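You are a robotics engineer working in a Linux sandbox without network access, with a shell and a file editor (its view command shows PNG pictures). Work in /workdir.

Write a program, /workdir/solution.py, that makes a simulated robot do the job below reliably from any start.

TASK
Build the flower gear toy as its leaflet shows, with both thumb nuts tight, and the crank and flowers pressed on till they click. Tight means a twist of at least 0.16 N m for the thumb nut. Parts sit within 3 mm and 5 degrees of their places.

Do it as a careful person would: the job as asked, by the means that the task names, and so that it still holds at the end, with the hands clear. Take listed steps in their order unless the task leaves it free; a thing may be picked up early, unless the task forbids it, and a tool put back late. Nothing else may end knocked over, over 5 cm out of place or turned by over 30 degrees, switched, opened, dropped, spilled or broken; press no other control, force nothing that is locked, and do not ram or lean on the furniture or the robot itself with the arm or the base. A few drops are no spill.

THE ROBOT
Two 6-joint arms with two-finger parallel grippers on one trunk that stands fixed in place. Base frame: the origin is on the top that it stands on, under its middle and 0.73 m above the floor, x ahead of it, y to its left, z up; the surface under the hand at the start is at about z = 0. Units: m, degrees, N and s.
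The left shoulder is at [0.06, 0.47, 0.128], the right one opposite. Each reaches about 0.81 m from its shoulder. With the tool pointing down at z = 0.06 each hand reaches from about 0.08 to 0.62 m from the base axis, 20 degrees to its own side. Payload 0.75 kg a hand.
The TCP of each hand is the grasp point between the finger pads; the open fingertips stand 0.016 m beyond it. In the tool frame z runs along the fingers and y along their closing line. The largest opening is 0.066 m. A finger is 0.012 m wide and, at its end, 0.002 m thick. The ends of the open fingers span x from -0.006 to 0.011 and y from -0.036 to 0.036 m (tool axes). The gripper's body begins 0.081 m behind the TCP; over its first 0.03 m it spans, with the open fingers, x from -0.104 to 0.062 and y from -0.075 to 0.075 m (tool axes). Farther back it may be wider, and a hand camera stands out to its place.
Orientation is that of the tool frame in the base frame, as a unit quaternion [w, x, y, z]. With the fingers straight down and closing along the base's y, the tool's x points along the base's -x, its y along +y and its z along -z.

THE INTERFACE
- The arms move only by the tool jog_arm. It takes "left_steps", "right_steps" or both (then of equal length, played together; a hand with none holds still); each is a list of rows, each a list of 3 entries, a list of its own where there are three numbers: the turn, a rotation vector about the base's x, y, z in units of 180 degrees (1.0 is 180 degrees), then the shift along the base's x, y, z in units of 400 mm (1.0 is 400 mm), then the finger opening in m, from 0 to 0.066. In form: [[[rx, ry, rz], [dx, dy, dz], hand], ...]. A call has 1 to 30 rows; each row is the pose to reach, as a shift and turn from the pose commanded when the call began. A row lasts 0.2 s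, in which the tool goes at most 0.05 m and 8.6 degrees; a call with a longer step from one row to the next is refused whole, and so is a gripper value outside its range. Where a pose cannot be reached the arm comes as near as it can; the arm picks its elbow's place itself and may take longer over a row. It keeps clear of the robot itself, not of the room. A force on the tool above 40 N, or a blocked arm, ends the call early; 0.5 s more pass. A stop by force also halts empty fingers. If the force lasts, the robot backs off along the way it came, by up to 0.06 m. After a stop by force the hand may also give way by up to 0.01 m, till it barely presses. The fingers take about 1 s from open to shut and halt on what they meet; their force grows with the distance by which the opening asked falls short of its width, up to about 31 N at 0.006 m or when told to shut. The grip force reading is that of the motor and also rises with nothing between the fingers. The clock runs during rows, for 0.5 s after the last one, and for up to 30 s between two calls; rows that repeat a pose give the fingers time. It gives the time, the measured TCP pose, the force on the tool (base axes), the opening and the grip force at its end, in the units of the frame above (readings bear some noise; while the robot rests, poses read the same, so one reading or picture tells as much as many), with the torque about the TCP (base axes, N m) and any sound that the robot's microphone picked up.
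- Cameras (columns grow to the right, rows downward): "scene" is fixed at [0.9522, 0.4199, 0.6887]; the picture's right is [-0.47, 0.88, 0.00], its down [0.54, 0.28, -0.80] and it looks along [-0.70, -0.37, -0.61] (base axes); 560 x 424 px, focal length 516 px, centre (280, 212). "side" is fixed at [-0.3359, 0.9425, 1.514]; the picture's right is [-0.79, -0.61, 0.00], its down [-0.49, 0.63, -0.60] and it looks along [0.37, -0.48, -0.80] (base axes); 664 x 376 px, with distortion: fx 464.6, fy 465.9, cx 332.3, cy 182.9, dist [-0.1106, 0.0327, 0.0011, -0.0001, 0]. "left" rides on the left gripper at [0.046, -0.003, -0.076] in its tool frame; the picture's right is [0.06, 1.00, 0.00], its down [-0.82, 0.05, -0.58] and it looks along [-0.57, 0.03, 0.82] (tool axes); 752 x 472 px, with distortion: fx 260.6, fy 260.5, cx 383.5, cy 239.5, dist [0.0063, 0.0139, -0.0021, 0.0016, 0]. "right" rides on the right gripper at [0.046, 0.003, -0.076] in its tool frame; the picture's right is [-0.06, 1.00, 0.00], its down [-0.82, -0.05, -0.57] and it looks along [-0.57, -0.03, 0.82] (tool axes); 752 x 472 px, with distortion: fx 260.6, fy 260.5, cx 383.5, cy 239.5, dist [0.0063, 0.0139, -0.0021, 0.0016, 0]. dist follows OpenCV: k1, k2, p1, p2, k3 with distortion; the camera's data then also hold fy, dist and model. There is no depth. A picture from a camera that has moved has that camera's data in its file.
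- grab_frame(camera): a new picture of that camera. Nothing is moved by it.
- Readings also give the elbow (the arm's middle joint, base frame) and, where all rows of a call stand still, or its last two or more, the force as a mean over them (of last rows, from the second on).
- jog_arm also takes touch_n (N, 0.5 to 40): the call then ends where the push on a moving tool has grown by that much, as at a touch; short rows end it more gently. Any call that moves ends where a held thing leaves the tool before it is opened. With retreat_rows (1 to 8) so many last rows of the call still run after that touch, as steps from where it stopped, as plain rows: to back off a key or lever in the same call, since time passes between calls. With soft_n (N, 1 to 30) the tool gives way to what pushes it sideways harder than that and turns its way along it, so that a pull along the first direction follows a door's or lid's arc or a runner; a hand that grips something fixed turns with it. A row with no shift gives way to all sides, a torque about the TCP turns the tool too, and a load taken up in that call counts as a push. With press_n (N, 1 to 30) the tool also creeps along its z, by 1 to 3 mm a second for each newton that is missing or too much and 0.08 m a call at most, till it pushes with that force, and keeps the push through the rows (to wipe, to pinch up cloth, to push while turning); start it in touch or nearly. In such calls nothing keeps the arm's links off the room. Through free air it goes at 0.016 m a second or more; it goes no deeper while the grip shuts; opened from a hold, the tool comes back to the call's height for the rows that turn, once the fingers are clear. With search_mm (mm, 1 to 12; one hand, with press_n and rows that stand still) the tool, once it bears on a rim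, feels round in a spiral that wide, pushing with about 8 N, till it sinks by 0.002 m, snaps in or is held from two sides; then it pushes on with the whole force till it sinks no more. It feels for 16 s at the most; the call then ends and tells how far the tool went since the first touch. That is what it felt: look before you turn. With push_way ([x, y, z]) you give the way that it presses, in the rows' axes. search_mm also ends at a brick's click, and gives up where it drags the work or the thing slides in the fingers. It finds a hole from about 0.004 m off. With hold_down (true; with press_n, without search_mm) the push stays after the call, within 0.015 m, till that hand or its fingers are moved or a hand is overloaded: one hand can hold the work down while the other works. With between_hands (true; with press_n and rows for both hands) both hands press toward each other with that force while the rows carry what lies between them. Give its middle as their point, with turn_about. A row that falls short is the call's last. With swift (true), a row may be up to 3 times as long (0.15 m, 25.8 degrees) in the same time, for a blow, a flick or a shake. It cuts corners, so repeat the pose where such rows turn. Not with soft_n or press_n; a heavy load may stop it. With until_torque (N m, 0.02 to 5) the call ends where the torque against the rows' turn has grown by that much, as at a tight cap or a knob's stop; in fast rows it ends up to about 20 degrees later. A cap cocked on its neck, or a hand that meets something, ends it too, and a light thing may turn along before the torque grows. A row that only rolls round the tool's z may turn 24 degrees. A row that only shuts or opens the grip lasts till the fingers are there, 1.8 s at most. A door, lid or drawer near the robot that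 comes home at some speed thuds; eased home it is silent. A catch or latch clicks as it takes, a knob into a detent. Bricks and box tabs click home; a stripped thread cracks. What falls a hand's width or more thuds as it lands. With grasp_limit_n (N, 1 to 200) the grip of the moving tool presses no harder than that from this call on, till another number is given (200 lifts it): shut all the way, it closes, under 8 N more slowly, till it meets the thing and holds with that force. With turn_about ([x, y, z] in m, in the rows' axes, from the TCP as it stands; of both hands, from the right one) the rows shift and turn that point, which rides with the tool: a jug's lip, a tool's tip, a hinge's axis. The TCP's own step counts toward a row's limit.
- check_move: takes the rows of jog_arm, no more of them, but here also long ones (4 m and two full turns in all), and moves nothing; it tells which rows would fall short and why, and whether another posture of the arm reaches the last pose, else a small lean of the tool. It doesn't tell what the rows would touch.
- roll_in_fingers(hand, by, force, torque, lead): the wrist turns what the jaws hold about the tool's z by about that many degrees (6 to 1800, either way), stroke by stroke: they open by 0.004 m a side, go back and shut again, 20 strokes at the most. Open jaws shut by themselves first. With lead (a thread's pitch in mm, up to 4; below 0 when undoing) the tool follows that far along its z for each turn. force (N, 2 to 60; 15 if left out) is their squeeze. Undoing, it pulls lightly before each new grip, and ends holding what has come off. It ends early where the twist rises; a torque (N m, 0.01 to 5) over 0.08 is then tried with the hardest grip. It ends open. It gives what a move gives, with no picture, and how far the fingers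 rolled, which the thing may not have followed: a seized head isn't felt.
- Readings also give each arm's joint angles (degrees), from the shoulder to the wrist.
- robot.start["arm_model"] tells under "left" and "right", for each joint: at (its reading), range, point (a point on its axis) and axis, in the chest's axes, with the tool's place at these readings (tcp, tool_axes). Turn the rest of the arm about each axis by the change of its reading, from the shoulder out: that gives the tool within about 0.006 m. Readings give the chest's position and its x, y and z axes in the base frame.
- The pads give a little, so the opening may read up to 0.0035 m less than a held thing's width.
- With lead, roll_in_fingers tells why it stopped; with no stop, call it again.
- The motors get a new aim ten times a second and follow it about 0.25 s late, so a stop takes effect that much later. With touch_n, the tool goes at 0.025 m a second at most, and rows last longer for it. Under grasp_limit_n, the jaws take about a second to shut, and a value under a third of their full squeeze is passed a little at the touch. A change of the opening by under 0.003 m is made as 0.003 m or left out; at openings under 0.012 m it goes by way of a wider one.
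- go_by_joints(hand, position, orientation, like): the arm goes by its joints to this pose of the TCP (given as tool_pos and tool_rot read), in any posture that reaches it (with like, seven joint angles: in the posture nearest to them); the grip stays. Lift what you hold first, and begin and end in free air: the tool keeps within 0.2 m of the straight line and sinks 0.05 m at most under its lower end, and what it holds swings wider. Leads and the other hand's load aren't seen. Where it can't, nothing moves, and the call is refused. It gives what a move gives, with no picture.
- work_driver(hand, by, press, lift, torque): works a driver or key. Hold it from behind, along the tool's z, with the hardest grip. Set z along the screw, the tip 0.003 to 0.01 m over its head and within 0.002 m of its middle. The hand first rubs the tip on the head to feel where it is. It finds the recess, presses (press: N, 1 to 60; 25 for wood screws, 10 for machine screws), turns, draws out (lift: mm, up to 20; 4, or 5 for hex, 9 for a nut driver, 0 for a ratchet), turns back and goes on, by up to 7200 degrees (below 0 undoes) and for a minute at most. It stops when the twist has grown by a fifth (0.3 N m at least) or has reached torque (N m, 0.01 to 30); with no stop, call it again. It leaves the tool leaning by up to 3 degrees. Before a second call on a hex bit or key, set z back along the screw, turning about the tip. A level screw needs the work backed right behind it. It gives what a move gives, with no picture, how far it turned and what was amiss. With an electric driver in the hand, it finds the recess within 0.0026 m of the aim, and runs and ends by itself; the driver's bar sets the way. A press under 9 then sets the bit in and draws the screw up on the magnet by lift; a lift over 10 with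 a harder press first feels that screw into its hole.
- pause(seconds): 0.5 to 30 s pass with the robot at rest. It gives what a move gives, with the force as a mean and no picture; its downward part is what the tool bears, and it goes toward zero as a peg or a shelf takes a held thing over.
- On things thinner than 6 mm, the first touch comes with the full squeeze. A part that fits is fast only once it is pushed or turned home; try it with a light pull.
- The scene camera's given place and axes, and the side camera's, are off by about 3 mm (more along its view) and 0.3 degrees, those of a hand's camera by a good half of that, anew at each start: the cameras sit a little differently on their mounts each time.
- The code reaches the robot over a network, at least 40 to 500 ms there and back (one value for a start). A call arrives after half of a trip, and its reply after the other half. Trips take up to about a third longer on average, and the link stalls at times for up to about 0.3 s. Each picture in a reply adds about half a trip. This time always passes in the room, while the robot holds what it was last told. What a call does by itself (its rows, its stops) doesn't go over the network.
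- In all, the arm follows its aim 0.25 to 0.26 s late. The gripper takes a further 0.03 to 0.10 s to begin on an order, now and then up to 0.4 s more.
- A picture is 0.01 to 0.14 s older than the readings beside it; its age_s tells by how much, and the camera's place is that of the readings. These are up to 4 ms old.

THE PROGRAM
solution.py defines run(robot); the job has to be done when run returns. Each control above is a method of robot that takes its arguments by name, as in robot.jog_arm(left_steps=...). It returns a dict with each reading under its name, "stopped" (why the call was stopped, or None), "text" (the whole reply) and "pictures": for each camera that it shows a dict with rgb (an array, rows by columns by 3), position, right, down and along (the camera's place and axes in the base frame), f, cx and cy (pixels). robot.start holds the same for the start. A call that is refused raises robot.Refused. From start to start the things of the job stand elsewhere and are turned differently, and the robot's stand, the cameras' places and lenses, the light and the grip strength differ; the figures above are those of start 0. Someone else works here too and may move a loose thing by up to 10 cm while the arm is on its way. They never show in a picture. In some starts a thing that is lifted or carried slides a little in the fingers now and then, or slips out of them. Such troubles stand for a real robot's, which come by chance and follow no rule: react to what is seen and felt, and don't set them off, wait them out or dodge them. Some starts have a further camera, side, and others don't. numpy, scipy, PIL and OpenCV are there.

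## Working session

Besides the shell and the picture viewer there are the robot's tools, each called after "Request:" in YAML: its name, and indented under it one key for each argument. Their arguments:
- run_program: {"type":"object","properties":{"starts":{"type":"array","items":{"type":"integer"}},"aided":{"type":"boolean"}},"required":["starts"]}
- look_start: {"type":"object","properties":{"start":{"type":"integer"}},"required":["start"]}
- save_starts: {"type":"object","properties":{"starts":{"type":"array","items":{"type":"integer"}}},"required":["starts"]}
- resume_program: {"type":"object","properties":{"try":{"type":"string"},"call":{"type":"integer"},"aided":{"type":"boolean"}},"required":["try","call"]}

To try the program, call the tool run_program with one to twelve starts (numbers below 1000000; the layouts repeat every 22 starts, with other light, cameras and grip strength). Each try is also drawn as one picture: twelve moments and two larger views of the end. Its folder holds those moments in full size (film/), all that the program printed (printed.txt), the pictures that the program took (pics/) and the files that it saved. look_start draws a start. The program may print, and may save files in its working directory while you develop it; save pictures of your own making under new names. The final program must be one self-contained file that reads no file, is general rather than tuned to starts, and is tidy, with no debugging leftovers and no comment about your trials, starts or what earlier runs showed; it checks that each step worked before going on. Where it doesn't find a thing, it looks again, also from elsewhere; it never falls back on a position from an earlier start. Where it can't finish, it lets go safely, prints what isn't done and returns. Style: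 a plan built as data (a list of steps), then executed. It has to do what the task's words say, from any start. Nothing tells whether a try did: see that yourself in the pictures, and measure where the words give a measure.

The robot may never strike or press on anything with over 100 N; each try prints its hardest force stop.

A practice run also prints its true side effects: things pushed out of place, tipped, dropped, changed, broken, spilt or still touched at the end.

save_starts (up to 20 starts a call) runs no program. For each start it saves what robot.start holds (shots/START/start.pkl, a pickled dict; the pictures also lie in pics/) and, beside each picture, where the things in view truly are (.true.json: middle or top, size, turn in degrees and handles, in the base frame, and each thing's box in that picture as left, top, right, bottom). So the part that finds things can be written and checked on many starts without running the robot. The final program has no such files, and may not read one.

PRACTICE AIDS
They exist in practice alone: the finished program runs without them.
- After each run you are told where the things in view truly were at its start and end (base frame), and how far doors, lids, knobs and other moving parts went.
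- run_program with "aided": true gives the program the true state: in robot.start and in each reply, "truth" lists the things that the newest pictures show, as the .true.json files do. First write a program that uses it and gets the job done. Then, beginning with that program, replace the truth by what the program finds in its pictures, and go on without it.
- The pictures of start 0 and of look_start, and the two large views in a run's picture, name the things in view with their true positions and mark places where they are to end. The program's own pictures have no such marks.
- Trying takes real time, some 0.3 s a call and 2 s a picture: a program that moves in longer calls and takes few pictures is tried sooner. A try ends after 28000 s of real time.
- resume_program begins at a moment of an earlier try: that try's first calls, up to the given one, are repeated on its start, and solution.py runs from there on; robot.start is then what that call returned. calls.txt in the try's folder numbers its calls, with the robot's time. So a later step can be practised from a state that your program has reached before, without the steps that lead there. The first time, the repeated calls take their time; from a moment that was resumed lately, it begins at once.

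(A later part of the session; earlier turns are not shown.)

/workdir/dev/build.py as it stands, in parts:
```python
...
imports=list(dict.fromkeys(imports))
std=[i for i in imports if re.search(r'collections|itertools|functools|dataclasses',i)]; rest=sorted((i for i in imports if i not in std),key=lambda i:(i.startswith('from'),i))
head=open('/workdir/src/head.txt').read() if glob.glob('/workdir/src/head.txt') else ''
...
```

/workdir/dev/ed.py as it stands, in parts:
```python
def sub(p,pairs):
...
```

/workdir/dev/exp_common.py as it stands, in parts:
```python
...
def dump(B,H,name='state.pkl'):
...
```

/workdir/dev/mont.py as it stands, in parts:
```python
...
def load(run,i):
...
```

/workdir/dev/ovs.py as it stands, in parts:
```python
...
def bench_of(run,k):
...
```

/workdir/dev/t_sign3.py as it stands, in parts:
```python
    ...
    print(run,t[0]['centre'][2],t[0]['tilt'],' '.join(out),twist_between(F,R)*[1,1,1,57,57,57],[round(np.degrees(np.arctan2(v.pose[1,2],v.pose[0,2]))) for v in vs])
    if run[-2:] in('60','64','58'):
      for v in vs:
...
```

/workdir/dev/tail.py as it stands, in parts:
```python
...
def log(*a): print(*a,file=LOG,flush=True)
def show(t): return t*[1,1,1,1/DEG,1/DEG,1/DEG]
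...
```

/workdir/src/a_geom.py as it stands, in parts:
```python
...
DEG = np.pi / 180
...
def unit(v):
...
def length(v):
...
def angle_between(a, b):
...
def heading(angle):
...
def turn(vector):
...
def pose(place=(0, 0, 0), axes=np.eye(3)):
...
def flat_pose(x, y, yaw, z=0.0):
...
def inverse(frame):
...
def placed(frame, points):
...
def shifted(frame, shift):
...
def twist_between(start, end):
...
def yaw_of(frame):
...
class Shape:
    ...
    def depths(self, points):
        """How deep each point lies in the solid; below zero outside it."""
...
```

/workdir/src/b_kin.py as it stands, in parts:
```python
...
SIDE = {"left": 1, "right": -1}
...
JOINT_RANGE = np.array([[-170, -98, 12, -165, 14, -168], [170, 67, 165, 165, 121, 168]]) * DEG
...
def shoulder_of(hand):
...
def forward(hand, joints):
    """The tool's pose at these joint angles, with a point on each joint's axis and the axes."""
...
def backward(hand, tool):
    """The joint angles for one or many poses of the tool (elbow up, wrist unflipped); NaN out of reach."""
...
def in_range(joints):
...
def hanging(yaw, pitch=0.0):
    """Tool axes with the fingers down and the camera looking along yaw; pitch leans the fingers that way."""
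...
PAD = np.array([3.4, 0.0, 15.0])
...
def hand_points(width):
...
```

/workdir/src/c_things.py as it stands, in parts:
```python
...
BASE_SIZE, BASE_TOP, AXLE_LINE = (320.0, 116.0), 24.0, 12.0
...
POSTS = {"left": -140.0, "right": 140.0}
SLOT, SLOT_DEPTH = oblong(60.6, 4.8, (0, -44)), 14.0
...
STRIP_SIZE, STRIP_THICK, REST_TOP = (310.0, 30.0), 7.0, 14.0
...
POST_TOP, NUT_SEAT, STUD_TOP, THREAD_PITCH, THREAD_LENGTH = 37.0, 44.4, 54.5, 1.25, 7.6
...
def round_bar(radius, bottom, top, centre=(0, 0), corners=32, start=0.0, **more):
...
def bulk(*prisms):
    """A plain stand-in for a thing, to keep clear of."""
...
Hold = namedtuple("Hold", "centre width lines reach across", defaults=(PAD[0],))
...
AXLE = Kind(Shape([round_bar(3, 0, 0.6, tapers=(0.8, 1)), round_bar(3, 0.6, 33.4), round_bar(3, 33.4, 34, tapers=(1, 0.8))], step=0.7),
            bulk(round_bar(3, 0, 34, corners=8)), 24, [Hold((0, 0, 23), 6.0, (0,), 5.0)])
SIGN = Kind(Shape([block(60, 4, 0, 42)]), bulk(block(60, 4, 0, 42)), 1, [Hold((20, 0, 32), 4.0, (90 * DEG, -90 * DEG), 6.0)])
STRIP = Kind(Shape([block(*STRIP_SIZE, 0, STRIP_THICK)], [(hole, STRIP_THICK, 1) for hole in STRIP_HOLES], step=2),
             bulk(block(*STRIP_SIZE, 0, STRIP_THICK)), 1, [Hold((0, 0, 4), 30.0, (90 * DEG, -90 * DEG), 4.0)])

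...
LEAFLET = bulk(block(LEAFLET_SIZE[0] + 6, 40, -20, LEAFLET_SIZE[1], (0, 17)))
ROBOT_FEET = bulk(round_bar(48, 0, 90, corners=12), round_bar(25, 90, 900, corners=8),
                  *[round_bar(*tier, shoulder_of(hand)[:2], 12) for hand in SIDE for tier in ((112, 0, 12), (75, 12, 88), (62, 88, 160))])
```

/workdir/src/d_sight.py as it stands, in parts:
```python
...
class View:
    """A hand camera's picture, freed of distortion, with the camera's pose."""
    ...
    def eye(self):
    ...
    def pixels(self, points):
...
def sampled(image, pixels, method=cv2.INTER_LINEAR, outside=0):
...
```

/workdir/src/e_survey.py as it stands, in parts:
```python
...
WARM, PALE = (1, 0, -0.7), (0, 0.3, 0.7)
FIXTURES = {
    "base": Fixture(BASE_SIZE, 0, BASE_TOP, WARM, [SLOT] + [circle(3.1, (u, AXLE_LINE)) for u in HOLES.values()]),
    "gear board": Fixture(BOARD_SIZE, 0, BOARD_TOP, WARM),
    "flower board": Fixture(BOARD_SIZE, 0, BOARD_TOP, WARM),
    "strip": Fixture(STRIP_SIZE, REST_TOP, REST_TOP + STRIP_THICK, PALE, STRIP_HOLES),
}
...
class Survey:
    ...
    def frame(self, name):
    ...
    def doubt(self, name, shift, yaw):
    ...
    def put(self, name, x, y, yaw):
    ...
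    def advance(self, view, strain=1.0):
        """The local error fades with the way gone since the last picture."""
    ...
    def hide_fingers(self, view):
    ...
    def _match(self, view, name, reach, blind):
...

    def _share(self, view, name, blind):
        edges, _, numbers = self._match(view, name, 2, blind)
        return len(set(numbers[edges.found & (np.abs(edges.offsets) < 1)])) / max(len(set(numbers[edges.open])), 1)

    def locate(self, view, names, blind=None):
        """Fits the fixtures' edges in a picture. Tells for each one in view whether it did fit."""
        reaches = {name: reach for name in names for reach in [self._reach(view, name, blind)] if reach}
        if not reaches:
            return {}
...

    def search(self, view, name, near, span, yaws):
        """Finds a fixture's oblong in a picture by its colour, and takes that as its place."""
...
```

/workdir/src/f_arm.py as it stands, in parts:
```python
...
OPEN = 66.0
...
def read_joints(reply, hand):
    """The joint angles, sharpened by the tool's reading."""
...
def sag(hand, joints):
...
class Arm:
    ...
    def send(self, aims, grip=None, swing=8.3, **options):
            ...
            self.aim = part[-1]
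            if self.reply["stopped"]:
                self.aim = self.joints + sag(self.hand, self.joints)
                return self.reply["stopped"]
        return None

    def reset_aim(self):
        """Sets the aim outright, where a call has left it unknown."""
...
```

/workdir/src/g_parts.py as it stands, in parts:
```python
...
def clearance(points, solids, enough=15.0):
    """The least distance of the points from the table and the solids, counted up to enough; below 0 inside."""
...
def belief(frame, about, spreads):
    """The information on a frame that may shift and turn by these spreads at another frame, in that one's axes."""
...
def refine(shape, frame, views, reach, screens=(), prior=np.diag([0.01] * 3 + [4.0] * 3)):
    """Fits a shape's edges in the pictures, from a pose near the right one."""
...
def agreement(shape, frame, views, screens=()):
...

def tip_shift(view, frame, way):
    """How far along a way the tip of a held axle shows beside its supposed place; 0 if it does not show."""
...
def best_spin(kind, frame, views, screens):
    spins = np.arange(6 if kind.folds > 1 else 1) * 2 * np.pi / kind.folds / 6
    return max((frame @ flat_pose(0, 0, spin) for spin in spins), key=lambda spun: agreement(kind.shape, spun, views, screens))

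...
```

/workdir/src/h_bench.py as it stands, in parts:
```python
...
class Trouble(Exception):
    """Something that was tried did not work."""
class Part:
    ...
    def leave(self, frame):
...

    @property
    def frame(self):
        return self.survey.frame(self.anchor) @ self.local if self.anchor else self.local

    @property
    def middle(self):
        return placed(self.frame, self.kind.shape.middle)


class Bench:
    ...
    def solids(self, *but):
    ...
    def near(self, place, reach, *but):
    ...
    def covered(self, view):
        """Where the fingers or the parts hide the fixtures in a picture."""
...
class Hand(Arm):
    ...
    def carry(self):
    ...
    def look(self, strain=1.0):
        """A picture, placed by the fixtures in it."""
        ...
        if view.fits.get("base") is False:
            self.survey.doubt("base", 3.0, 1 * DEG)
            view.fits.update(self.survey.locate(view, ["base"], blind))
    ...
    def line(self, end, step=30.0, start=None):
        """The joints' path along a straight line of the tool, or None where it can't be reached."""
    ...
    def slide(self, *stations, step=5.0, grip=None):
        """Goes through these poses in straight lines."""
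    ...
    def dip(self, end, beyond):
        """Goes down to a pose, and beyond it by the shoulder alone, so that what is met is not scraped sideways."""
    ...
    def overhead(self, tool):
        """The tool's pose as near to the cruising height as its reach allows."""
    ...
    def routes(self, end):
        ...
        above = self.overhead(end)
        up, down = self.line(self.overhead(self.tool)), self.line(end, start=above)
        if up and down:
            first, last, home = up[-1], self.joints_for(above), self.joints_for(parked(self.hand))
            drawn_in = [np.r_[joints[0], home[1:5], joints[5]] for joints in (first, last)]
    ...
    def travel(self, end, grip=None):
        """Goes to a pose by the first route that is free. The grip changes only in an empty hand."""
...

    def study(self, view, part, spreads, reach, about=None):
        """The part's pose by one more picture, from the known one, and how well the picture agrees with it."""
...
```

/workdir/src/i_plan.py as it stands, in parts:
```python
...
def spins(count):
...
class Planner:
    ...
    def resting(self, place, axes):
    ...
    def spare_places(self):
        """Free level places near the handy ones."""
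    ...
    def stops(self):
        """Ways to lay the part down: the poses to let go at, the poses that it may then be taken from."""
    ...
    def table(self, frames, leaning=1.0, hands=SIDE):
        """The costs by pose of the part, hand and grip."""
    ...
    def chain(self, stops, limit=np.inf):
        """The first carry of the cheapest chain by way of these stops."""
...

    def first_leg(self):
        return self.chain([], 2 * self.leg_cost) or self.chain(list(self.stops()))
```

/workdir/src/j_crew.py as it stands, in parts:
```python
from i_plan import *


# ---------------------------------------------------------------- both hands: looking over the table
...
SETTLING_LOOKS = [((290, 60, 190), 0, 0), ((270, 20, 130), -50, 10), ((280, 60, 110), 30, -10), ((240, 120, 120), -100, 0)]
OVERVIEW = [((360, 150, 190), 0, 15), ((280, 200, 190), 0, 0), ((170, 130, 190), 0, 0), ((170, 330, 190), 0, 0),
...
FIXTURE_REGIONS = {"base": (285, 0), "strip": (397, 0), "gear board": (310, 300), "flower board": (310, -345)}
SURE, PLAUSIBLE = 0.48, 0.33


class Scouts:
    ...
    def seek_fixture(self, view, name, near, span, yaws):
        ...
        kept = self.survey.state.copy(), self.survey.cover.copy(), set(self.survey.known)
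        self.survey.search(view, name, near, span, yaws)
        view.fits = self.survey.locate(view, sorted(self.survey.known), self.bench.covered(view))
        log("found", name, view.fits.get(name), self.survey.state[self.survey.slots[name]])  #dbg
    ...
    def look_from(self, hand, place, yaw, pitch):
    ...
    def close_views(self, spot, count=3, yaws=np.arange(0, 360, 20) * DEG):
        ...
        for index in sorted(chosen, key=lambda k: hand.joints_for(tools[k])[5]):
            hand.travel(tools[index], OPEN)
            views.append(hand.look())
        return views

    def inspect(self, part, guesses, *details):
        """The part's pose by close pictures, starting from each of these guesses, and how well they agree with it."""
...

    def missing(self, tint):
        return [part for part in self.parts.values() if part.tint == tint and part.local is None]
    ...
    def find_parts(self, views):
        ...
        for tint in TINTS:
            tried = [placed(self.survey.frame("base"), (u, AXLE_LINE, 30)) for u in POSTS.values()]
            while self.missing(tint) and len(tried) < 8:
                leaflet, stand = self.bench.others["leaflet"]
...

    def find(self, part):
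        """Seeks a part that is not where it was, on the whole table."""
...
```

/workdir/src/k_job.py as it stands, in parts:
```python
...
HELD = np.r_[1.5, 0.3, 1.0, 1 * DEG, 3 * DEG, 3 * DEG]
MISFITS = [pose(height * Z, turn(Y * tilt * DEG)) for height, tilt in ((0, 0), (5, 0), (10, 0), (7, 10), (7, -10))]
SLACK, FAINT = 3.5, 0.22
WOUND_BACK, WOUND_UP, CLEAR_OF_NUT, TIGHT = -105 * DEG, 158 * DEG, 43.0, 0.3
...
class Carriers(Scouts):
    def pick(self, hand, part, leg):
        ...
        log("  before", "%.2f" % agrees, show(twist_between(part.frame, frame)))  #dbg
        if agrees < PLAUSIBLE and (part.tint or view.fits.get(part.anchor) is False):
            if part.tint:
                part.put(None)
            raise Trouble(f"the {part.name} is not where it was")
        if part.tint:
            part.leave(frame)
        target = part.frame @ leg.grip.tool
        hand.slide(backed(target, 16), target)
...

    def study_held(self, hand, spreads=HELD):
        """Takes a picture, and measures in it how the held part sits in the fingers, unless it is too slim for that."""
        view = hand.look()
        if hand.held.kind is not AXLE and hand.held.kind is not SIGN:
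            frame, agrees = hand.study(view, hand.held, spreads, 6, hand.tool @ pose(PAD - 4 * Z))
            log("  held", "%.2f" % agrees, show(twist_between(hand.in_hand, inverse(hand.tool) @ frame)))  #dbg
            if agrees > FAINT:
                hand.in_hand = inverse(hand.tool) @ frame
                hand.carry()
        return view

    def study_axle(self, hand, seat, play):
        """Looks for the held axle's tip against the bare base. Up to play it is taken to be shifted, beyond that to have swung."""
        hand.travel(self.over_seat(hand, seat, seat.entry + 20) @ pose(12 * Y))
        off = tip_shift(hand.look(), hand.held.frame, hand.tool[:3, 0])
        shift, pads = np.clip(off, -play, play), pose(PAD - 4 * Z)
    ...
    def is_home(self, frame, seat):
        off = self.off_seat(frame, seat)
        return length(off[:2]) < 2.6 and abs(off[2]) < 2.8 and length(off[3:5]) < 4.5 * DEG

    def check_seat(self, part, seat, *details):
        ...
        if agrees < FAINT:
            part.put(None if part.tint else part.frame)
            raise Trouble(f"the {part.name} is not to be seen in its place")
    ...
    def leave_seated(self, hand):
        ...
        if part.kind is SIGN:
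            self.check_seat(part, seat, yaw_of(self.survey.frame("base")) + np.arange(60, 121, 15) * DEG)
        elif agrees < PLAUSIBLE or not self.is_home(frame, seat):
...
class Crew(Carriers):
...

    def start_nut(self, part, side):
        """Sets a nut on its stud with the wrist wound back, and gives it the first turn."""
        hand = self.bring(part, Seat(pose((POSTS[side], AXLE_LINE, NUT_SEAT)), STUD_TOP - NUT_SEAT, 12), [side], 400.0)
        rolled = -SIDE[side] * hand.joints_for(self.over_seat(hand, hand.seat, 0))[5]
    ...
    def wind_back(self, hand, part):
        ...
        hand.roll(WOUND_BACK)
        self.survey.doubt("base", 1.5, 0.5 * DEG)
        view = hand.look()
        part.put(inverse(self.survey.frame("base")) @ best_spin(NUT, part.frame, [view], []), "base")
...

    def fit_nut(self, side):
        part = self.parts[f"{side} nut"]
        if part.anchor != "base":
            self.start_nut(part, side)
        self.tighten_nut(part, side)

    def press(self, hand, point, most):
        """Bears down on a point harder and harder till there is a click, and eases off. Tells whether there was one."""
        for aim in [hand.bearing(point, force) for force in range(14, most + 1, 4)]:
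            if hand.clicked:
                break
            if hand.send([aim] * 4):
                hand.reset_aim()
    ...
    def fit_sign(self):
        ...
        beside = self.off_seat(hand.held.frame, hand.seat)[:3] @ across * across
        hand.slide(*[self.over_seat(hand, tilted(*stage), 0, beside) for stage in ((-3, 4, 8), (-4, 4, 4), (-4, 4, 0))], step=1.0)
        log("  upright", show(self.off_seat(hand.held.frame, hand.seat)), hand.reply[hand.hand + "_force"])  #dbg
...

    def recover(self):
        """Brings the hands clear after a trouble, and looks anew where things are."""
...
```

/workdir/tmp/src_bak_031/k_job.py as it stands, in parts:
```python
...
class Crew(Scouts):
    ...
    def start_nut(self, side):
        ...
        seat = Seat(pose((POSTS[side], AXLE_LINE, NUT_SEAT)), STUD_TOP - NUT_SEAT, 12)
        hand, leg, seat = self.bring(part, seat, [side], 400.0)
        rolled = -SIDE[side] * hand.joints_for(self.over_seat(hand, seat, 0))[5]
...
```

```bash
cd /workdir/dev; cat > exp6.py <<'EOF'
def reach_exp(self):
    hand=self.hands['right']; hand.reset_aim(); hand.travel(pose((330,-400,200),hanging(0)))
    rng=np.random.default_rng(1); out=[]; start=forward('right',hand.aim)[0]
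    while len(out)<260:
        r=rng.uniform(100,230); a=rng.uniform(-20,75)*DEG
        T=pose(shoulder_of('right')*[1,1,0]+r*heading(a)+rng.uniform(20,130)*Z,hanging(rng.uniform(-180,180)*DEG,rng.choice([0,15,rng.uniform(-50,50)])*DEG))
        q=backward('right',T)
        if not in_range(q): continue
        shares=np.r_[np.linspace(0.1,0.6,10),np.linspace(0.62,1,20)]
        mid=np.r_[hand.aim[:5],q[5]]
        qs=[hand.aim+(mid-hand.aim)*s for s in np.linspace(0.125,1,8)]+[mid+(q-mid)*s for s in np.linspace(0.25,1,22)]
        rows=[[list(t[3:]/np.pi),list(t[:3]/400),0.066] for t in [twist_between(start,forward('right',x)[0]) for x in qs]]
        try: text=self.robot.r.check_move(right_steps=rows)['text']
        except self.robot.Refused as e: text='REFUSED '+str(e)
        out.append((np.array(qs),text))
    pickle.dump(out,open('reach.pkl','wb'))
    for o in out[:6]: print(o[1][:400])
Crew.reach_exp=reach_exp
PLAN[:]=[('reach_exp',)]
EOF
cd ..; python3 dev/build.py exp=exp6 stop=9; python3 - <<'EOF'
import pickle,glob,numpy as np
m=[]
for f in sorted(glob.glob('/workdir/runs/03[34]*/log.pkl')):
    L=pickle.load(open(f,'rb')); m.append(max(max(r[h+'_joint angles'][3] for h in('left','right')) for *_,r in L))
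print(m)
EOF
```

```text
2187 lines
[155.2, 147.4, 148.5, 150.2, 149.3, 151.7, 148.0, 145.8, 149.3, 149.6, 149.5, 150.6, 149.6, 148.4, 145.4, 147.5, 152.4, 149.0, 151.3, 145.9]
```

Request:
run_program:
  starts: [62]

```text
start 62: the program ran to its end; ended at 34 s after 262 calls; force stops 0; side effects: none; picture: runs/035_start62/film.png
truly, at the start (base frame, m): gear toy base middle [0.275, -0.012, 0.027], turned -92.0 degrees; green hub gear middle [0.288, 0.223, 0.034], turned 176.0 degrees; red hub gear middle [0.418, 0.364, 0.034], turned 86.0 degrees; yellow hub gear middle [0.281, 0.335, 0.034], turned 7.0 degrees; blue hub gear middle [0.38, 0.215, 0.034], turned -39.0 degrees; pink hub gear middle [0.385, 0.29, 0.034], turned -22.0 degrees; bridge strip middle [0.401, -0.042, 0.018], turned -84.0 degrees; gift sign middle [0.23, -0.417, 0.026], turned -90.0 degrees; green crank middle [0.408, -0.293, 0.025], turned -22.0 degrees; red flower middle [0.18, -0.392, 0.016], turned -93.0 degrees; yellow flower middle [0.323, -0.273, 0.028], turned 93.0 degrees; blue flower middle [0.274, -0.373, 0.028], turned 30.0 degrees; pink flower middle [0.352, -0.219, 0.017], turned -176.0 degrees; thumb nut middle [0.237, -0.223, 0.013], turned 0.0 degrees; thumb nut middle [0.179, -0.362, 0.013], turned 81.0 degrees; flower board middle [0.305, -0.357, 0.012], turned -90.0 degrees
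truly, at the end (base frame, m): gear toy base middle [0.275, -0.012, 0.027], turned -92.0 degrees; green hub gear middle [0.288, 0.223, 0.034], turned 176.0 degrees; red hub gear middle [0.418, 0.364, 0.034], turned 86.0 degrees; yellow hub gear middle [0.281, 0.335, 0.034], turned 7.0 degrees; blue hub gear middle [0.38, 0.215, 0.034], turned -39.0 degrees; pink hub gear middle [0.385, 0.29, 0.034], turned -22.0 degrees; bridge strip middle [0.401, -0.042, 0.018], turned -84.0 degrees; gift sign middle [0.23, -0.417, 0.026], turned -90.0 degrees; green crank middle [0.408, -0.293, 0.025], turned -22.0 degrees; red flower middle [0.18, -0.392, 0.016], turned -93.0 degrees; yellow flower middle [0.323, -0.273, 0.028], turned 93.0 degrees; blue flower middle [0.274, -0.373, 0.028], turned 30.0 degrees; pink flower middle [0.352, -0.219, 0.017], turned -176.0 degrees; thumb nut middle [0.237, -0.223, 0.013], turned 0.0 degrees; thumb nut middle [0.179, -0.362, 0.013], turned 81.0 degrees; flower board middle [0.305, -0.357, 0.012], turned -90.0 degrees
every row is in reach
every row is in reach
right hand would fall short: row 29, 30 (row 29: the arm would meet the robot's body; short by 0.008 m and 1.0 degrees; no clear posture reaches the last pose from here; it does with the tool turned by [-21.0, 21.0, 0.0] degrees about the base axes)
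every row is in reach
right hand would fall short: row 10, 11, 12, 13, 14, 15, 16, 17, 18, 19, 20, 21, 22, 23, 24, 25, 26, 27, 28, 29, 30 (row 10: joint 6 at its end (1 is at the shoulder); short by 0.003 m and 35.0 degrees; no clear posture reaches the last pose from here)
right hand would fall short: row 13, 14, 15, 16, 17, 18, 19, 20, 21, 22, 23, 24, 25, 26, 27, 28, 29, 30 (row 13: joint 6 at its end (1 is at the shoulder); short by 0.003 m and 27.0 degrees; another posture of the arm reaches the last pose)
```

```bash
cd /workdir/dev; cat > t_reach.py <<'EOF'
from ovs import *
import re
out=pickle.load(open('/workdir/runs/035_start62/reach.pkl','rb'))
ok=[];bad=[]
for qs,text in out:
    m=re.search(r'\(row (\d+): ([^;]*)',text)
    if not m: ok+=list(qs[12:]) if 'every' in text else []; continue
    if 'body' in m.group(2): k=int(m.group(1))-1; bad.append(qs[k]); ok+=list(qs[12:k-0])
print(len(ok),len(bad))
def feats(q):
    T,P,Ln=forward('right',q); pts=placed(T,hand_points(66)); s=shoulder_of('right')
    c=clearance(pts+[0,0,0],[(ROBOT_FEET,np.eye(4))],200) if 0 else -ROBOT_FEET.depths(pts).max()
    kinkpt=P[2]-60*np.cross(Ln[1],unit(P[2]-s)) 
    def seg(a,b): t=np.clip((pts-a)@(b-a)/((b-a)@(b-a)),0,1); return np.linalg.norm(pts-a-t[:,None]*(b-a),axis=1)
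    up=turn(Ln[1]*q[1])@Z
    d=seg(s,s+300*up); i=np.argmin(d)
    return np.r_[c,d.min(),(pts[i]-s)@up,hand_points(66)[i],q/DEG]
B=np.array([feats(q) for q in bad]); O=np.array([feats(q) for q in ok])
np.set_printoptions(precision=0)
print(B[np.argsort(-B[:,0])][:45]); print('ok'); print(O[np.argsort(O[:,0])][:12]); print(O[np.argsort(O[:,1])][:12])
EOF
python3 t_reach.py
```

```text
4226 62
[[  36.  117.  -56.    8.  -33.   15.   30.   -7.  137.    1.   91.    1.]
 [  34.  105.   -0.  -30.   81.  -70.   19.  -13.  142.   19.   79. -154.]
 [  28.  105.  -17.   34.  -81.  -70.   34.  -11.  144.   17.   73.   22.]
 [  26.   86.  -29.  -30.  -81.  -70.   40.  -22.  148.  -12.   62.  136.]
 [  24.   87.   -4.   34.  -81.  -70.   39.  -17.  145.   20.   75.   32.]
 [  22.   85.  -19.  -30.   81.  -70.  -29.  -22.  147.   14.   67. -139.]
 [  22.   83.  -31.   34.  -81.  -82.  -14.  -26.  151.    0.   55.   56.]
 [  22.   85.  -37.   34.   81.  -70.   13.  -31.  152.    0.   58.  -41.]
 [  20.   86.  -18.  -30.  -81.  -70.   47.  -27.  148.   -9.   69.  145.]
 [  20.   81.  -25.   34.  -81.  -70.  -37.  -19.  151.   27.   63.   43.]
 [  20.   80.  -34.  -30.   81.  -70.   44.  -28.  150.    0.   58. -108.]
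 [  20.   81.  -40.   -6.  -81.  -70.    3.  -25.  152.  -17.   58.  115.]
 [  20.   67.   39. -109.   35.  -87.    5.  -25.  147.    6.   74. -162.]
 [  18.   79.  -31.   34.  -81.  -82.  -15.  -26.  152.    0.   55.   60.]
 [  18.   90.  -23.  -30.  -81.  -70.   78.  -11.  147.  -23.   70.  152.]
 [  18.   80.  -41.   26.   81.  -70.   36.  -29.  152.   15.   58.  -99.]
 [  17.   82.  -33.   26.   81.  -93.  -21.  -25.  153.   19.   54. -105.]
 [  16.   77.  -43.   65.   27.  -79.   20.  -30.  155.    0.   54.  -28.]
 [  16.   78.  -30.   34.   81.  -93.    7.  -25.  154.    0.   51.  -78.]
 [  16.   64.   32. -109.  -35.  -87.   77.  -27.  148.   -6.   72.  159.]
 [  16.   79.  -14.  -30.  -81.  -70.  101.  -16.  148.  -21.   75.  155.]
 [  16.   77.  -41.   -6.   81.  -70.   -0.  -29.  152.    0.   56.  -91.]
 [  16.   77.  -28.   10.  -81.  -70.   40.  -32.  150.   -0.   61.   84.]
 [  15.   39.   29. -109.  -35.  -87.   32.  -43.  152.    0.   70.  165.]
 [  14.   76.  -23.   34.  -81. -105.   42.  -29.  155.  -18.   49.   79.]
 [  13.   76.  -24.   10.  -81.  -70.   42.  -33.  150.    0.   63.   88.]
 [  12.   75.  -29.   34.  -81.  -70.   31.  -31.  150.   -3.   60.   75.]
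 [  10.   72.  -29.   65.   27.  -67.  -10.  -38.  152.    0.   65.  -36.]
 [  10.   64.   63. -109.  -35.  -87.    7.  -37.  148.   -6.   83.  158.]
 [   9.   72.  -16.  -30.   81.  -70.    1.  -29.  150.   10.   69. -141.]
 [   8.   98.  -29.   34.   81.  -70.   81.   -7.  146.  -17.   69.  -20.]
 [   8.   70.   30. -109.   35.  -87.   42.  -43.  151.    1.   73. -140.]
 [   7.   71.  -23.   34.   81.  -70.   37.  -32.  150.    0.   62.  -72.]
 [   7.   71.  -27.   30.   60.  -50.   -7.  -43.  150.    0.   73.  -44.]
 [   7.   49.   25. -109.  -35.  -87.    1.  -27.  150.   -4.   69.  164.]
 [   5.   60.   13. -109.   35.  -87.   26.  -39.  153.    0.   66. -141.]
 [   5.   69.  -22.   34.  -81.  -93.   74.  -35.  156.  -15.   53.   69.]
 [   5.   70.  -17.   34.  -81.  -70.   18.  -34.  149.    0.   64.   72.]
 [   4.   56.   -6.   65.   27.  -67.    1.  -46.  152.    0.   74.  -28.]
 [   4.   67.  -20.   34.  -81.  -70.    8.  -34.  151.    0.   64.   74.]
 [   4.   60.   17. -109.  -35.  -87.   49.  -24.  150.   -6.   66.  158.]
 [   3.   68.  -21.   34.  -81.  -93.   56.  -36.  156.  -15.   54.   68.]
 [   3.   68.   -7.   34.  -81.  -70.   52.  -38.  149.    0.   69.   55.]
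 [   1.   60.  -12.   65.   18.  -67.   28.  -45.  152.    0.   73.  -10.]
 [   1.   69.   -9.   -6.  -81.  -70.   83.  -36.  149.  -13.   71.  113.]]
ok
[[ -16.   43.  -26.   65.    2.  -67.   23.  -59.  158.   -0.   67.    1.]
 [ -12.   50.  -27.   22.   56.  -37.   40.  -49.  152.    0.   77.  -79.]
 [ -10.   55.  -23.    4.   54.  -30.   17.  -47.  149.   13.   84. -115.]
 [ -10.   53.  -26.   22.   56.  -37.   34.  -48.  151.   15.   81. -104.]
 [  -9.   51.  -10.   34.   81.  -70.   38.  -45.  154.   15.   67.  -77.]
 [  -9.   54.  -33.   65.   27.  -67.   23.  -51.  156.    9.   64.  -37.]
 [  -9.   51.  -25.   65.    2.  -67.   23.  -57.  156.   -0.   68.    1.]
 [  -7.   58.  -16.  -13.  -48.  -16.   60.  -38.  146.  -16.   91.  140.]
 [  -7.   57.  -27.   22.   56.  -37.   39.  -48.  150.    0.   77.  -79.]
 [  -7.   58.  -15.  -30.  -81.  -70.  -23.  -42.  153.    9.   65.  112.]
 [  -6.   60.  -14.   34.  -81.  -70.   21.  -40.  151.  -14.   67.   86.]
 [  -6.   56.    7.   10.   81.  -70.  -32.  -45.  151.   14.   79. -111.]]
[[  14.   35.   31. -109.  -35.  -87.   57.  -44.  153.    0.   71.  159.]
 [  -0.   40.   -6.   65.   27.  -67.  -26.  -62.  155.    8.   74.  -34.]
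 [  19.   41.   31. -109.  -35.  -87.   55.  -43.  152.    0.   71.  159.]
 [   2.   43.   -8.   65.  -16.  -67.   48.  -64.  155.   -4.   74.   15.]
 [ -16.   43.  -26.   65.    2.  -67.   23.  -59.  158.   -0.   67.    1.]
 [  21.   46.   30. -109.  -35.  -87.   32.  -42.  151.    0.   71.  165.]
 [   6.   48.   -6.   65.   27.  -67.  -25.  -61.  154.    8.   75.  -34.]
 [  24.   48.   32. -109.  -35.  -87.   54.  -42.  150.    0.   72.  159.]
 [ -12.   50.  -27.   22.   56.  -37.   40.  -49.  152.    0.   77.  -79.]
 [  -9.   51.  -10.   34.   81.  -70.   38.  -45.  154.   15.   67.  -77.]
 [  -9.   51.  -25.   65.    2.  -67.   23.  -57.  156.   -0.   68.    1.]
 [   8.   51.   -8.   65.  -16.  -67.   46.  -62.  154.   -4.   74.   15.]]
```

```bash
cd /workdir/dev; cat >> t_reach.py <<'EOF'
print('-----')
H=hand_points(66)
def pts(q): 
    p=placed(forward('right',q)[0],H)-shoulder_of('right')*[1,1,0]; return p
PB=np.array([pts(q) for q in bad]); PO=np.array([pts(q) for q in ok if feats(q)[0]<60])
res=[]
for kind in('cyl','box'):
  for r0 in (0,30,45,60,75,90):
    for h0 in (0,20,40,50,60,70,80,90):
        def d(P):
            rr=np.linalg.norm(P[...,:2],axis=-1)-r0 if kind=='cyl' else np.linalg.norm(np.maximum(np.abs(P[...,:2])-r0,0),axis=-1)
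            return np.hypot(np.maximum(rr,0),np.maximum(P[...,2]-h0,0)).min(1)
        db,do=d(PB),d(PO); th=np.percentile(db,95)
        res.append(((do<th).sum(),kind,r0,h0,round(th),np.round(np.percentile(db,[0,10,50,90,100])),round(do.min())))
for r in sorted(res,key=lambda r:r[0])[:8]: print(r)
print(len(PO))
EOF
python3 t_reach.py | sed -n '/-----/,$p'
```

```text
-----
(np.int64(42), 'cyl', 90, 60, 31, array([11., 20., 26., 31., 39.]), 16)
(np.int64(53), 'cyl', 90, 50, 37, array([13., 24., 33., 37., 49.]), 16)
(np.int64(61), 'cyl', 75, 50, 49, array([28., 35., 42., 48., 51.]), 30)
(np.int64(63), 'cyl', 75, 40, 55, array([28., 41., 48., 54., 59.]), 31)
(np.int64(66), 'cyl', 60, 20, 78, array([45., 62., 72., 77., 80.]), 46)
(np.int64(70), 'cyl', 60, 40, 67, array([43., 49., 59., 66., 68.]), 45)
(np.int64(70), 'cyl', 90, 70, 27, array([ 7., 14., 20., 26., 29.]), 9)
(np.int64(71), 'cyl', 45, 0, 102, array([ 65.,  84.,  95., 101., 105.]), 62)
1647
```

```bash
cd /workdir/dev; cat > t_cross.py <<'EOF'
from ovs import *
import re,glob,h_bench
rows=[]
for run in sys.argv[1:]:
    txt=open(f'/workdir/runs/{run}/log.txt').read()
    for blk in txt.split('STEP ')[2:]:
        k=int(blk.split()[0]); b=bench_of(run,k); S=b.survey
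        if k>=11 : S.known.discard('strip')
        for i in map(int,re.findall(r'  look (\d+)',blk)):
            d=load(run,i); q=read_joints(d['read'],d['cam']); v=View(d['cam'],d,q,d['read'][d['cam']+'_width']*1000)
            S.doubt('base',2.0 if k in(12,13,19) else 0.7,0.5*DEG); S.advance(v); S.hide_fingers(v); blind=b.covered(v); fits=S.locate(v,sorted(S.known),blind)
            if not fits.get('base'): continue
            e,_,n=S._match(v,'base',2,blind); cross=np.abs(FIXTURES['base'].ways[n,1])>0.7; fit=e.found&(np.abs(e.offsets)<1)
            end=cross&(FIXTURES['base'].drops[n]>0)
            t=[t for t in d['truth'] if 'toy base' in t['name']]
            rows.append((run[-2:],k,i,len(set(n[e.open&cross])),len(set(n[fit&cross])),len(set(n[e.open&end])),len(set(n[fit&end])),round(S.frame('base')[1,3]-1000*t[0]['centre'][1],1) if t else np.nan))
    R=np.array([r[3:] for r in rows if r[0]==run[-2:]]); med=np.nanmedian(R[:,4])
    print(run,len(R),'ends<8:',(R[:,2]<8).sum(),'share pct',np.percentile((R[:,3]+2)/(R[:,2]+2),[2,5,10,25,50]),'cross',np.percentile((R[:,1]+2)/(R[:,0]+2),[2,5,10,25,50]),'med',med)
    print('  ',[r[1:3]+r[5:7]+(round(float(r[7]-med),1),) for r in rows if r[0]==run[-2:] and ((r[6]+2)/(r[5]+2)<0.45 or abs(r[7]-med)>3)][:22])
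EOF
(python3 t_cross.py 034_start63 034_start64 034_start46 > /tmp/o1.txt &  python3 t_cross.py 034_start60 034_start57 034_start77 > /tmp/o2.txt; wait); cat /tmp/o1.txt /tmp/o2.txt
```

```text
034_start63 210 ends<8: 38 share pct [0.67 0.73 0.8  0.88 1.  ] cross [0.64 0.77 0.81 0.89 0.98] med 1.1
   [(12, 102, 29, 4, 5.7), (12, 103, 32, 27, 6.3), (12, 128, 13, 12, -3.7), (12, 136, 13, 13, -3.7), (12, 155, 12, 12, -3.6), (12, 163, 12, 12, -3.7), (12, 170, 21, 1, 8.3), (12, 171, 29, 24, 6.1)]
034_start64 147 ends<8: 28 share pct [0.64 0.74 0.8  0.92 1.  ] cross [0.64 0.71 0.75 0.88 0.95] med -0.5
   [(19, 183, 18, 17, 3.2)]
034_start46 136 ends<8: 16 share pct [0.66 0.7  0.79 0.9  0.98] cross [0.67 0.72 0.81 0.9  0.95] med -0.5
   [(19, 180, 20, 12, 3.9)]
034_start60 143 ends<8: 14 share pct [0.76 0.8  0.83 0.92 1.  ] cross [0.76 0.81 0.86 0.93 1.  ] med -2.1
   [(14, 113, 25, 25, 3.1), (14, 115, 14, 14, 3.1), (17, 138, 20, 20, 3.1), (17, 140, 14, 14, 3.1), (19, 155, 18, 14, 4.1)]
034_start57 131 ends<8: 27 share pct [0.66 0.74 0.8  0.91 1.  ] cross [0.63 0.75 0.82 0.91 1.  ] med -4.1
   [(19, 178, 22, 21, 4.4)]
034_start77 113 ends<8: 25 share pct [0.64 0.74 0.8  0.87 1.  ] cross [0.63 0.75 0.81 0.88 0.97] med -1.4
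   []
```

```bash
cd /workdir/dev; cp -r ../src /workdir/tmp/src_034; python3 - <<'EOF'
from ed import sub
sub('c_things.py',[
("[Hold((20, 0, 32), 4.0, (90 * DEG, -90 * DEG), 6.0)])","[Hold((24.5, 0, 32), 4.0, (90 * DEG, -90 * DEG), 6.0)])"),
("[Hold((0, 0, 4), 30.0, (90 * DEG, -90 * DEG), 4.0)])","[Hold((0, 0, 4), 30.0, (90 * DEG, -90 * DEG), reach) for reach in (4.0, 2.0)])"),
(("ROBOT_FEET = ",None),'''ROBOT_FEET = bulk(round_bar(48, 0, 90, corners=12), round_bar(25, 90, 900, corners=8),
                  *[round_bar(*tier, shoulder_of(hand)[:2], 12, tapers=(1, taper)) for hand in SIDE
                    for *tier, taper in ((118, 0, 60, 1), (118, 60, 98, 0.66), (62, 98, 160, 1))])
'''),
])
sub('e_survey.py',[
(("    def _share(self","    def locate("),'''    def _share(self, view, name, blind):
        """The share of the edges that lie in their places. The base's short ends have to fit by themselves."""
        edges, _, numbers = self._match(view, name, 2, blind)
        shown, fitting = set(numbers[edges.open]), set(numbers[edges.found & (np.abs(edges.offsets) < 1)])
        ends = set(np.flatnonzero(np.abs(FIXTURES[name].points[:, 0]) > BASE_SIZE[0] / 2 - 0.1))
        return min(len(fitting) / max(len(shown), 1), (len(fitting & ends) + 5) / (len(shown & ends) + 3))

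'''),
(("    def search(self",None),'''
def oblong_in(view, size, top, colour, near, span, yaws):
    """The place and yaw at which a level oblong stands out most from its surroundings, by a colour."""
    cell, rim = 2.0, 8.0
    image, seen = view.rgb @ np.float32(colour), (view.blind == 0).astype(np.float32)
    inner = tuple(int(side / cell) | 1 for side in size)
    bands = [tuple(side + int(grow * rim / cell) for side in inner) for grow in (-2, 0, 2)]
    extent = [np.arange(-half, half + 1, cell) for half in np.array(size) / 2 + span + rim]
    grid = np.stack([*np.meshgrid(*extent), np.full((len(extent[1]), len(extent[0])), top)], -1)
    best = (-np.inf, None)
    for yaw in yaws:
        points = placed(flat_pose(*near, yaw), grid)
        at = view.pixels(points)
        weight = sampled(seen, at)
        sums = [cv2.boxFilter(np.dstack([sampled(image, at) * weight, weight]), -1, band, normalize=False,
                              borderType=cv2.BORDER_CONSTANT) for band in bands]
        inside, outside = sums[1] - sums[0], sums[2] - sums[1]
        score = inside[..., 0] / (inside[..., 1] + 50) - outside[..., 0] / (outside[..., 1] + 1)
        score[(np.abs(points[..., :2] - near) > span).any(-1)] = -np.inf
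        index = np.unravel_index(np.argmax(score), score.shape)
        best = max(best, (score[index], (*points[index][:2], yaw)), key=lambda entry: entry[0])
    return best[1]
'''),
])
sub('f_arm.py',[
('''            if self.reply["stopped"]:
                self.aim = self.joints + sag(self.hand, self.joints)
                return self.reply["stopped"]
''','''            if self.reply["stopped"] or "out of reach" in self.reply["text"]:
                self.aim = self.joints + sag(self.hand, self.joints)
                return self.reply["stopped"] or "it fell short"
'''),
('''        self.aim = self.joints + sag(self.hand, self.joints)
        aim = forward''','''        self.aim = np.clip(self.joints + sag(self.hand, self.joints), *JOINT_RANGE)
        aim = forward'''),
])
sub('h_bench.py',[
('''    @property
    def middle(self):
        return placed(self.frame, self.kind.shape.middle)
''','''    @property
    def middle(self):
        return placed(self.frame, self.kind.shape.middle)

    @property
    def slim(self):
        """Whether it shows too little of itself between the fingers to be measured there."""
        return self.kind is AXLE or self.kind is SIGN
'''),
("        up, down = self.line(self.overhead(self.tool)), self.line(end, start=above)\n        if up and down:\n",
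 "        up, down = self.line(self.overhead(self.tool)) or [self.joints], self.line(end, start=above)\n        if down:\n"),
(("    def study(self",None),'''    def study(self, view, part, spreads, reach, about=None, slips=(np.eye(4),)):
        """The part's pose by one more picture, from the known one after any of these slips, and how well the picture agrees."""
        screens, about = self.bench.near(part.middle, 50, part), pose(part.middle) if about is None else about
        starts = [about @ slip @ inverse(about) @ part.frame for slip in slips]
        return best_fit(part.kind.shape, [refine(part.kind.shape, start, [view], reach, screens, belief(start, about, spreads))
                                          for start in starts], [view], screens)
'''),
('self.survey.doubt("base", 3.0, 1 * DEG)','self.survey.doubt("base", 4.0, 1 * DEG)'),
])
sub('g_parts.py',[
('''def tip_shift(''','''def best_fit(shape, frames, views, screens):
    """The one of these poses that the pictures agree with best, and how well."""
    return max(((frame, agreement(shape, frame, views, screens)) for frame in frames), key=lambda result: result[1])


def tip_shift('''),
('''    return max((frame @ flat_pose(0, 0, spin) for spin in spins), key=lambda spun: agreement(kind.shape, spun, views, screens))''',
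 '''    return best_fit(kind.shape, [frame @ flat_pose(0, 0, spin) for spin in spins], views, screens)[0]'''),
])
sub('i_plan.py',[
(("    def first_leg(self",None),'''    def first_leg(self):
        """Where no chain leads to a goal, the part is carried to a free place as it lies, to come to rest anew."""
        leg = self.chain([], 2 * self.leg_cost) or self.chain(list(self.stops()))
        if leg:
            return leg
        self.goals = np.array([self.resting(place, axes @ self.part.frame[:3, :3])
                               for place in self.spare_places() for axes in spins(12)[:, :3, :3]])
        self.fitters, self.leaning = SIDE, 1.0
        leg = self.chain([])
        return leg and leg._replace(last=False)
'''),
])
sub('j_crew.py',[
("        self.survey.search(view, name, near, span, yaws)\n","        fixture = FIXTURES[name]\n        self.survey.put(name, *oblong_in(view, fixture.size, fixture.top, fixture.colour, near, span, yaws))\n"),
('''            hand.travel(tools[index], OPEN)
            views.append(hand.look())
''','''            with suppress(Trouble):
                hand.travel(tools[index], OPEN)
                views.append(hand.look())
'''),
(("    def inspect(self","    def missing("),'''    def inspect(self, part, guesses, spreads=LOOSE, *details):
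        """The part's pose by close pictures, starting from each of these guesses, and how well they agree with it."""
        self.look_from(self.hands[self.busy], *SETTLING_LOOKS[0])
        views, screens = self.close_views(part.middle, 2, *details), self.bench.near(part.middle, 50, part)
        starts = [best_spin(part.kind, part.frame @ guess, views, screens) for guess in guesses]
        return best_fit(part.kind.shape, [refine(part.kind.shape, start, views, 5, screens, belief(start, start, spreads))
                                          for start in starts], views, screens)

'''),
("SURE, PLAUSIBLE = 0.48, 0.33\n","SURE, PLAUSIBLE = 0.48, 0.33\nLOOSE = np.r_[10.0, 10.0, 10.0, 0.5, 0.5, 0.5]\n"),
("from i_plan import *\n","from i_plan import *\nfrom contextlib import suppress\n"),
('''            tried = [placed(self.survey.frame("base"), (u, AXLE_LINE, 30)) for u in POSTS.values()]
''','''            tried = [placed(self.survey.frame("base"), (u, AXLE_LINE, 30)) for u in POSTS.values() if self.parts["strip"].anchor != "base"]
'''),
(("    def find(self",None),'''    def find_strip(self, views):
        """Seeks the strip where it has fallen: at any yaw, on the table or on something."""
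        part, screens = self.parts["strip"], self.bench.solids()
        starts = [flat_pose(x, y, yaw + half, top - STRIP_THICK) for view in views[:2] for top in (7.0, 21.0, 45.0)
                  for x, y, yaw in [oblong_in(view, STRIP_SIZE, top, PALE, FIXTURE_REGIONS["base"], 170, np.arange(0, 180, 3) * DEG)]
                  for half in (0, np.pi)]
        frame, agrees = best_fit(STRIP.shape, [refine(STRIP.shape, start, views[:4], 14, screens) for start in starts], views[:4], screens)
        log("strip", "%.2f" % agrees, frame[:3, 3], yaw_of(frame) / DEG, angle_between(frame[:3, 2], Z) / DEG)  #dbg
        if agrees > SURE:
            part.leave(frame)

    def find(self, part):
        """Seeks a part that is not where it was, on the whole table."""
        views = []
        for side in sorted(SIDE, key=lambda side: side != self.busy):
            views += self.look_round(side)
            self.find_parts(views)
            if part.kind is STRIP:
                self.find_strip(views[-1 - len(OVERVIEW):])
            if part.local is not None:
                return
        raise Trouble(f"the {part.name} was not found")
'''),
])
sub('k_job.py',[
('''MISFITS = [pose(height * Z, turn(Y * tilt * DEG)) for height, tilt in ((0, 0), (5, 0), (10, 0), (7, 10), (7, -10))]
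''','''IN_SLOT = np.r_[2.0, 0.3, 0.4, 2 * DEG, 0.7 * DEG, 0.5 * DEG]
MISFITS = [pose((-0.19 * tilt, 0, height), turn(Y * tilt * DEG)) for height, tilt in ((0, 0), (5, 0), (10, 0), (7, 13.5), (7, -13.5))]
SLIPS = [pose((x, 0, z), turn(Y * tilt * DEG)) for x in (0, -3.5, 3.5, -7, 7) for z in (0, -3, 3, 6) for tilt in (0, -12, 12)]
'''),
('''        if agrees < PLAUSIBLE and (part.tint or view.fits.get(part.anchor) is False):
            if part.tint:
                part.put(None)
            raise Trouble(f"the {part.name} is not where it was")
        if part.tint:
            part.leave(frame)
''','''        if agrees < PLAUSIBLE and (not part.slim or view.fits.get(part.anchor) is False):
            if not part.slim:
                part.put(None)
            raise Trouble(f"the {part.name} is not where it was")
        if not part.slim:
            part.leave(frame)
'''),
(("    def study_held(self","    def study_axle("),'''    def study_held(self, hand, spreads=HELD):
        """Takes a picture, and measures in it how the held part sits in the fingers, unless it is too slim for that."""
        view, pads = hand.look(), hand.tool @ pose(PAD - 4 * Z)
        if not hand.held.slim:
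            frame, agrees = hand.study(view, hand.held, spreads, 6, pads)
            if agrees < SURE:
                log("  slid? %.2f" % agrees)  #dbg
                frame, agrees = hand.study(view, hand.held, HELD, 6, pads, SLIPS)
            log("  held", "%.2f" % agrees, show(twist_between(hand.in_hand, inverse(hand.tool) @ frame)))  #dbg
            if agrees > FAINT:
                hand.in_hand = inverse(hand.tool) @ frame
                hand.carry()
        return view

'''),
("return length(off[:2]) < 2.6 and","return length(off[:2]) < 4.0 and"),
("part.put(None if part.tint else part.frame)","part.put(part.frame if part.slim else None)"),
("self.check_seat(part, seat, yaw_of(","self.check_seat(part, seat, IN_SLOT, yaw_of("),
('''        self.survey.doubt("base", 1.5, 0.5 * DEG)
        view = hand.look()''','''        self.survey.doubt("base", 2.5, 0.7 * DEG)
        view = hand.look()'''),
(("    def fit_nut(self","    def press("),'''    def fit_nut(self, side):
        part, seat = self.parts[f"{side} nut"], Seat(pose((POSTS[side], AXLE_LINE, NUT_SEAT)), STUD_TOP - NUT_SEAT, 12)
        if part.local is None:
            self.find(part)
        off = self.off_seat(part.frame, seat)
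        if length(off[:2]) < 4 and off[2] < THREAD_LENGTH - 0.7 and part.frame[2, 2] > 0.98:
            part.put(shifted(seat.frame, off[2] * Z), "base")
        if part.anchor != "base":
            self.start_nut(part, side, seat)
        self.tighten_nut(part, side)

'''),
('''    def start_nut(self, part, side):''','''    def start_nut(self, part, side, seat):'''),
('''self.bring(part, Seat(pose((POSTS[side], AXLE_LINE, NUT_SEAT)), STUD_TOP - NUT_SEAT, 12), [side], 400.0)''','''self.bring(part, seat, [side], 400.0)'''),
(('''        hand.slide(*[self.over_seat(hand, tilted(*stage)''','''    def recover('''),'''        hand.slide(*[self.over_seat(hand, tilted(*stage), 0, beside) for stage in ((-4, 6, 9), (-5, 6, 4), (-5, 6, 0), (-4, 11, 0))], step=1.0)
        log("  upright", show(self.off_seat(hand.held.frame, hand.seat)), hand.reply[hand.hand + "_force"])  #dbg
        hand.dip(self.over_seat(hand, hand.seat, -1.0, self.off_seat(hand.held.frame, hand.seat)[:3] * [1, 1, 0]), 4.0)
        log("  down", show(self.off_seat(hand.held.frame, hand.seat)), hand.reply[hand.hand + "_force"])  #dbg
        self.survey.doubt("base", 3.0, 0.5 * DEG)
        if self.off_seat(hand.held.frame, hand.seat)[2] > SLOT_DEPTH - 5:
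            raise Trouble("the sign does not go down into its slot")
        self.leave_seated(hand)

'''),
])
s=open('build.py').read().replace("collections|itertools","collections|contextlib|itertools"); open('build.py','w').write(s)
EOF
python3 t_reach.py >/dev/null; python3 - <<'EOF'
import sys; sys.path.insert(0,'/workdir/dev')
from ovs import *
import re
out=pickle.load(open('/workdir/runs/035_start62/reach.pkl','rb'))
ok=[];bad=[]
for qs,text in out:
    m=re.search(r'\(row (\d+): ([^;]*)',text)
    if not m: ok+=list(qs[-1:]); continue
    if 'body' in m.group(2): k=int(m.group(1))-1; bad.append(qs[k]); ok.append(qs[k-1])
f=lambda q:-ROBOT_FEET.depths(placed(forward('right',q)[0],hand_points(66))).max()
print(np.percentile([f(q) for q in bad],[0,10,50,75,90,95,100]),np.percentile([f(q) for q in ok],[0,10,20,30,50]))
EOF
sed -i 's/(\.3,0.3,0.3)//' t_sign3.py; python3 - <<'EOF'
s=open('/workdir/dev/t_sign3.py').read()
i=s.index("    out=[]"); j=s.index("    if run[-2:]")
s=s[:i]+"""    res=[best_fit(SIGN.shape,[refine(SIGN.shape,F@g,vs,5,screens,belief(F@g,F@g,IN_SLOT))],vs,screens) for g in MISFITS]
    R=max(res,key=lambda r:r[1])[0]
    print(run,t[0]['tilt'],np.array([r[1] for r in res]),twist_between(F,R)*[1,1,1,57,57,57])
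"""
open('/workdir/dev/t_sign3.py','w').write(s)
EOF
python3 t_sign3.py
```

```text
[-23.36 -11.58   0.62   3.64   5.8    7.01  13.66] [-15.86  -0.23   4.67   8.82  18.15]
033_start51 0 [0.69 0.4  0.27 0.19 0.17] [ 0.1  -0.28  0.11 -0.14  0.39 -0.14]
033_start52 0 [0.81 0.43 0.36 0.18 0.2 ] [ 0.17 -0.59 -0.65 -0.51  0.77 -0.26]
033_start53 0 [0.77 0.4  0.2  0.18 0.19] [ 0.13 -0.08 -0.7  -0.37  0.69 -0.1 ]
033_start54 0 [0.7  0.39 0.26 0.18 0.14] [-0.02 -1.41 -0.58 -0.7  -0.79 -0.24]
033_start56 0 [0.7  0.4  0.31 0.17 0.2 ] [ 0.18 -1.45 -0.46 -0.24  0.53  0.05]
034_start46 0 [0.82 0.43 0.31 0.18 0.16] [ 0.04 -0.7  -0.39 -0.33  0.86 -0.16]
034_start57 0 [0.58 0.39 0.29 0.17 0.16] [ 0.1   0.08 -0.38 -0.56  0.14 -0.49]
034_start58 14 [0.19 0.19 0.2  0.16 0.85] [  0.3   -5.49   6.37 -13.9   -0.49   0.16]
034_start60 0 [0.76 0.42 0.25 0.16 0.15] [ 0.16  0.23 -1.08 -0.32  0.47 -0.27]
034_start64 0 [0.81 0.23 0.11 0.17 0.11] [ 0.18 -3.41 -0.75 -0.47 -0.71  0.23]
034_start65 0 [0.69 0.4  0.31 0.17 0.17] [ 0.09 -0.65 -0.59 -0.91 -0.11 -0.47]
034_start77 0 [0.71 0.37 0.27 0.17 0.18] [-0.14  0.07  0.14  0.26  0.51  0.34]
```

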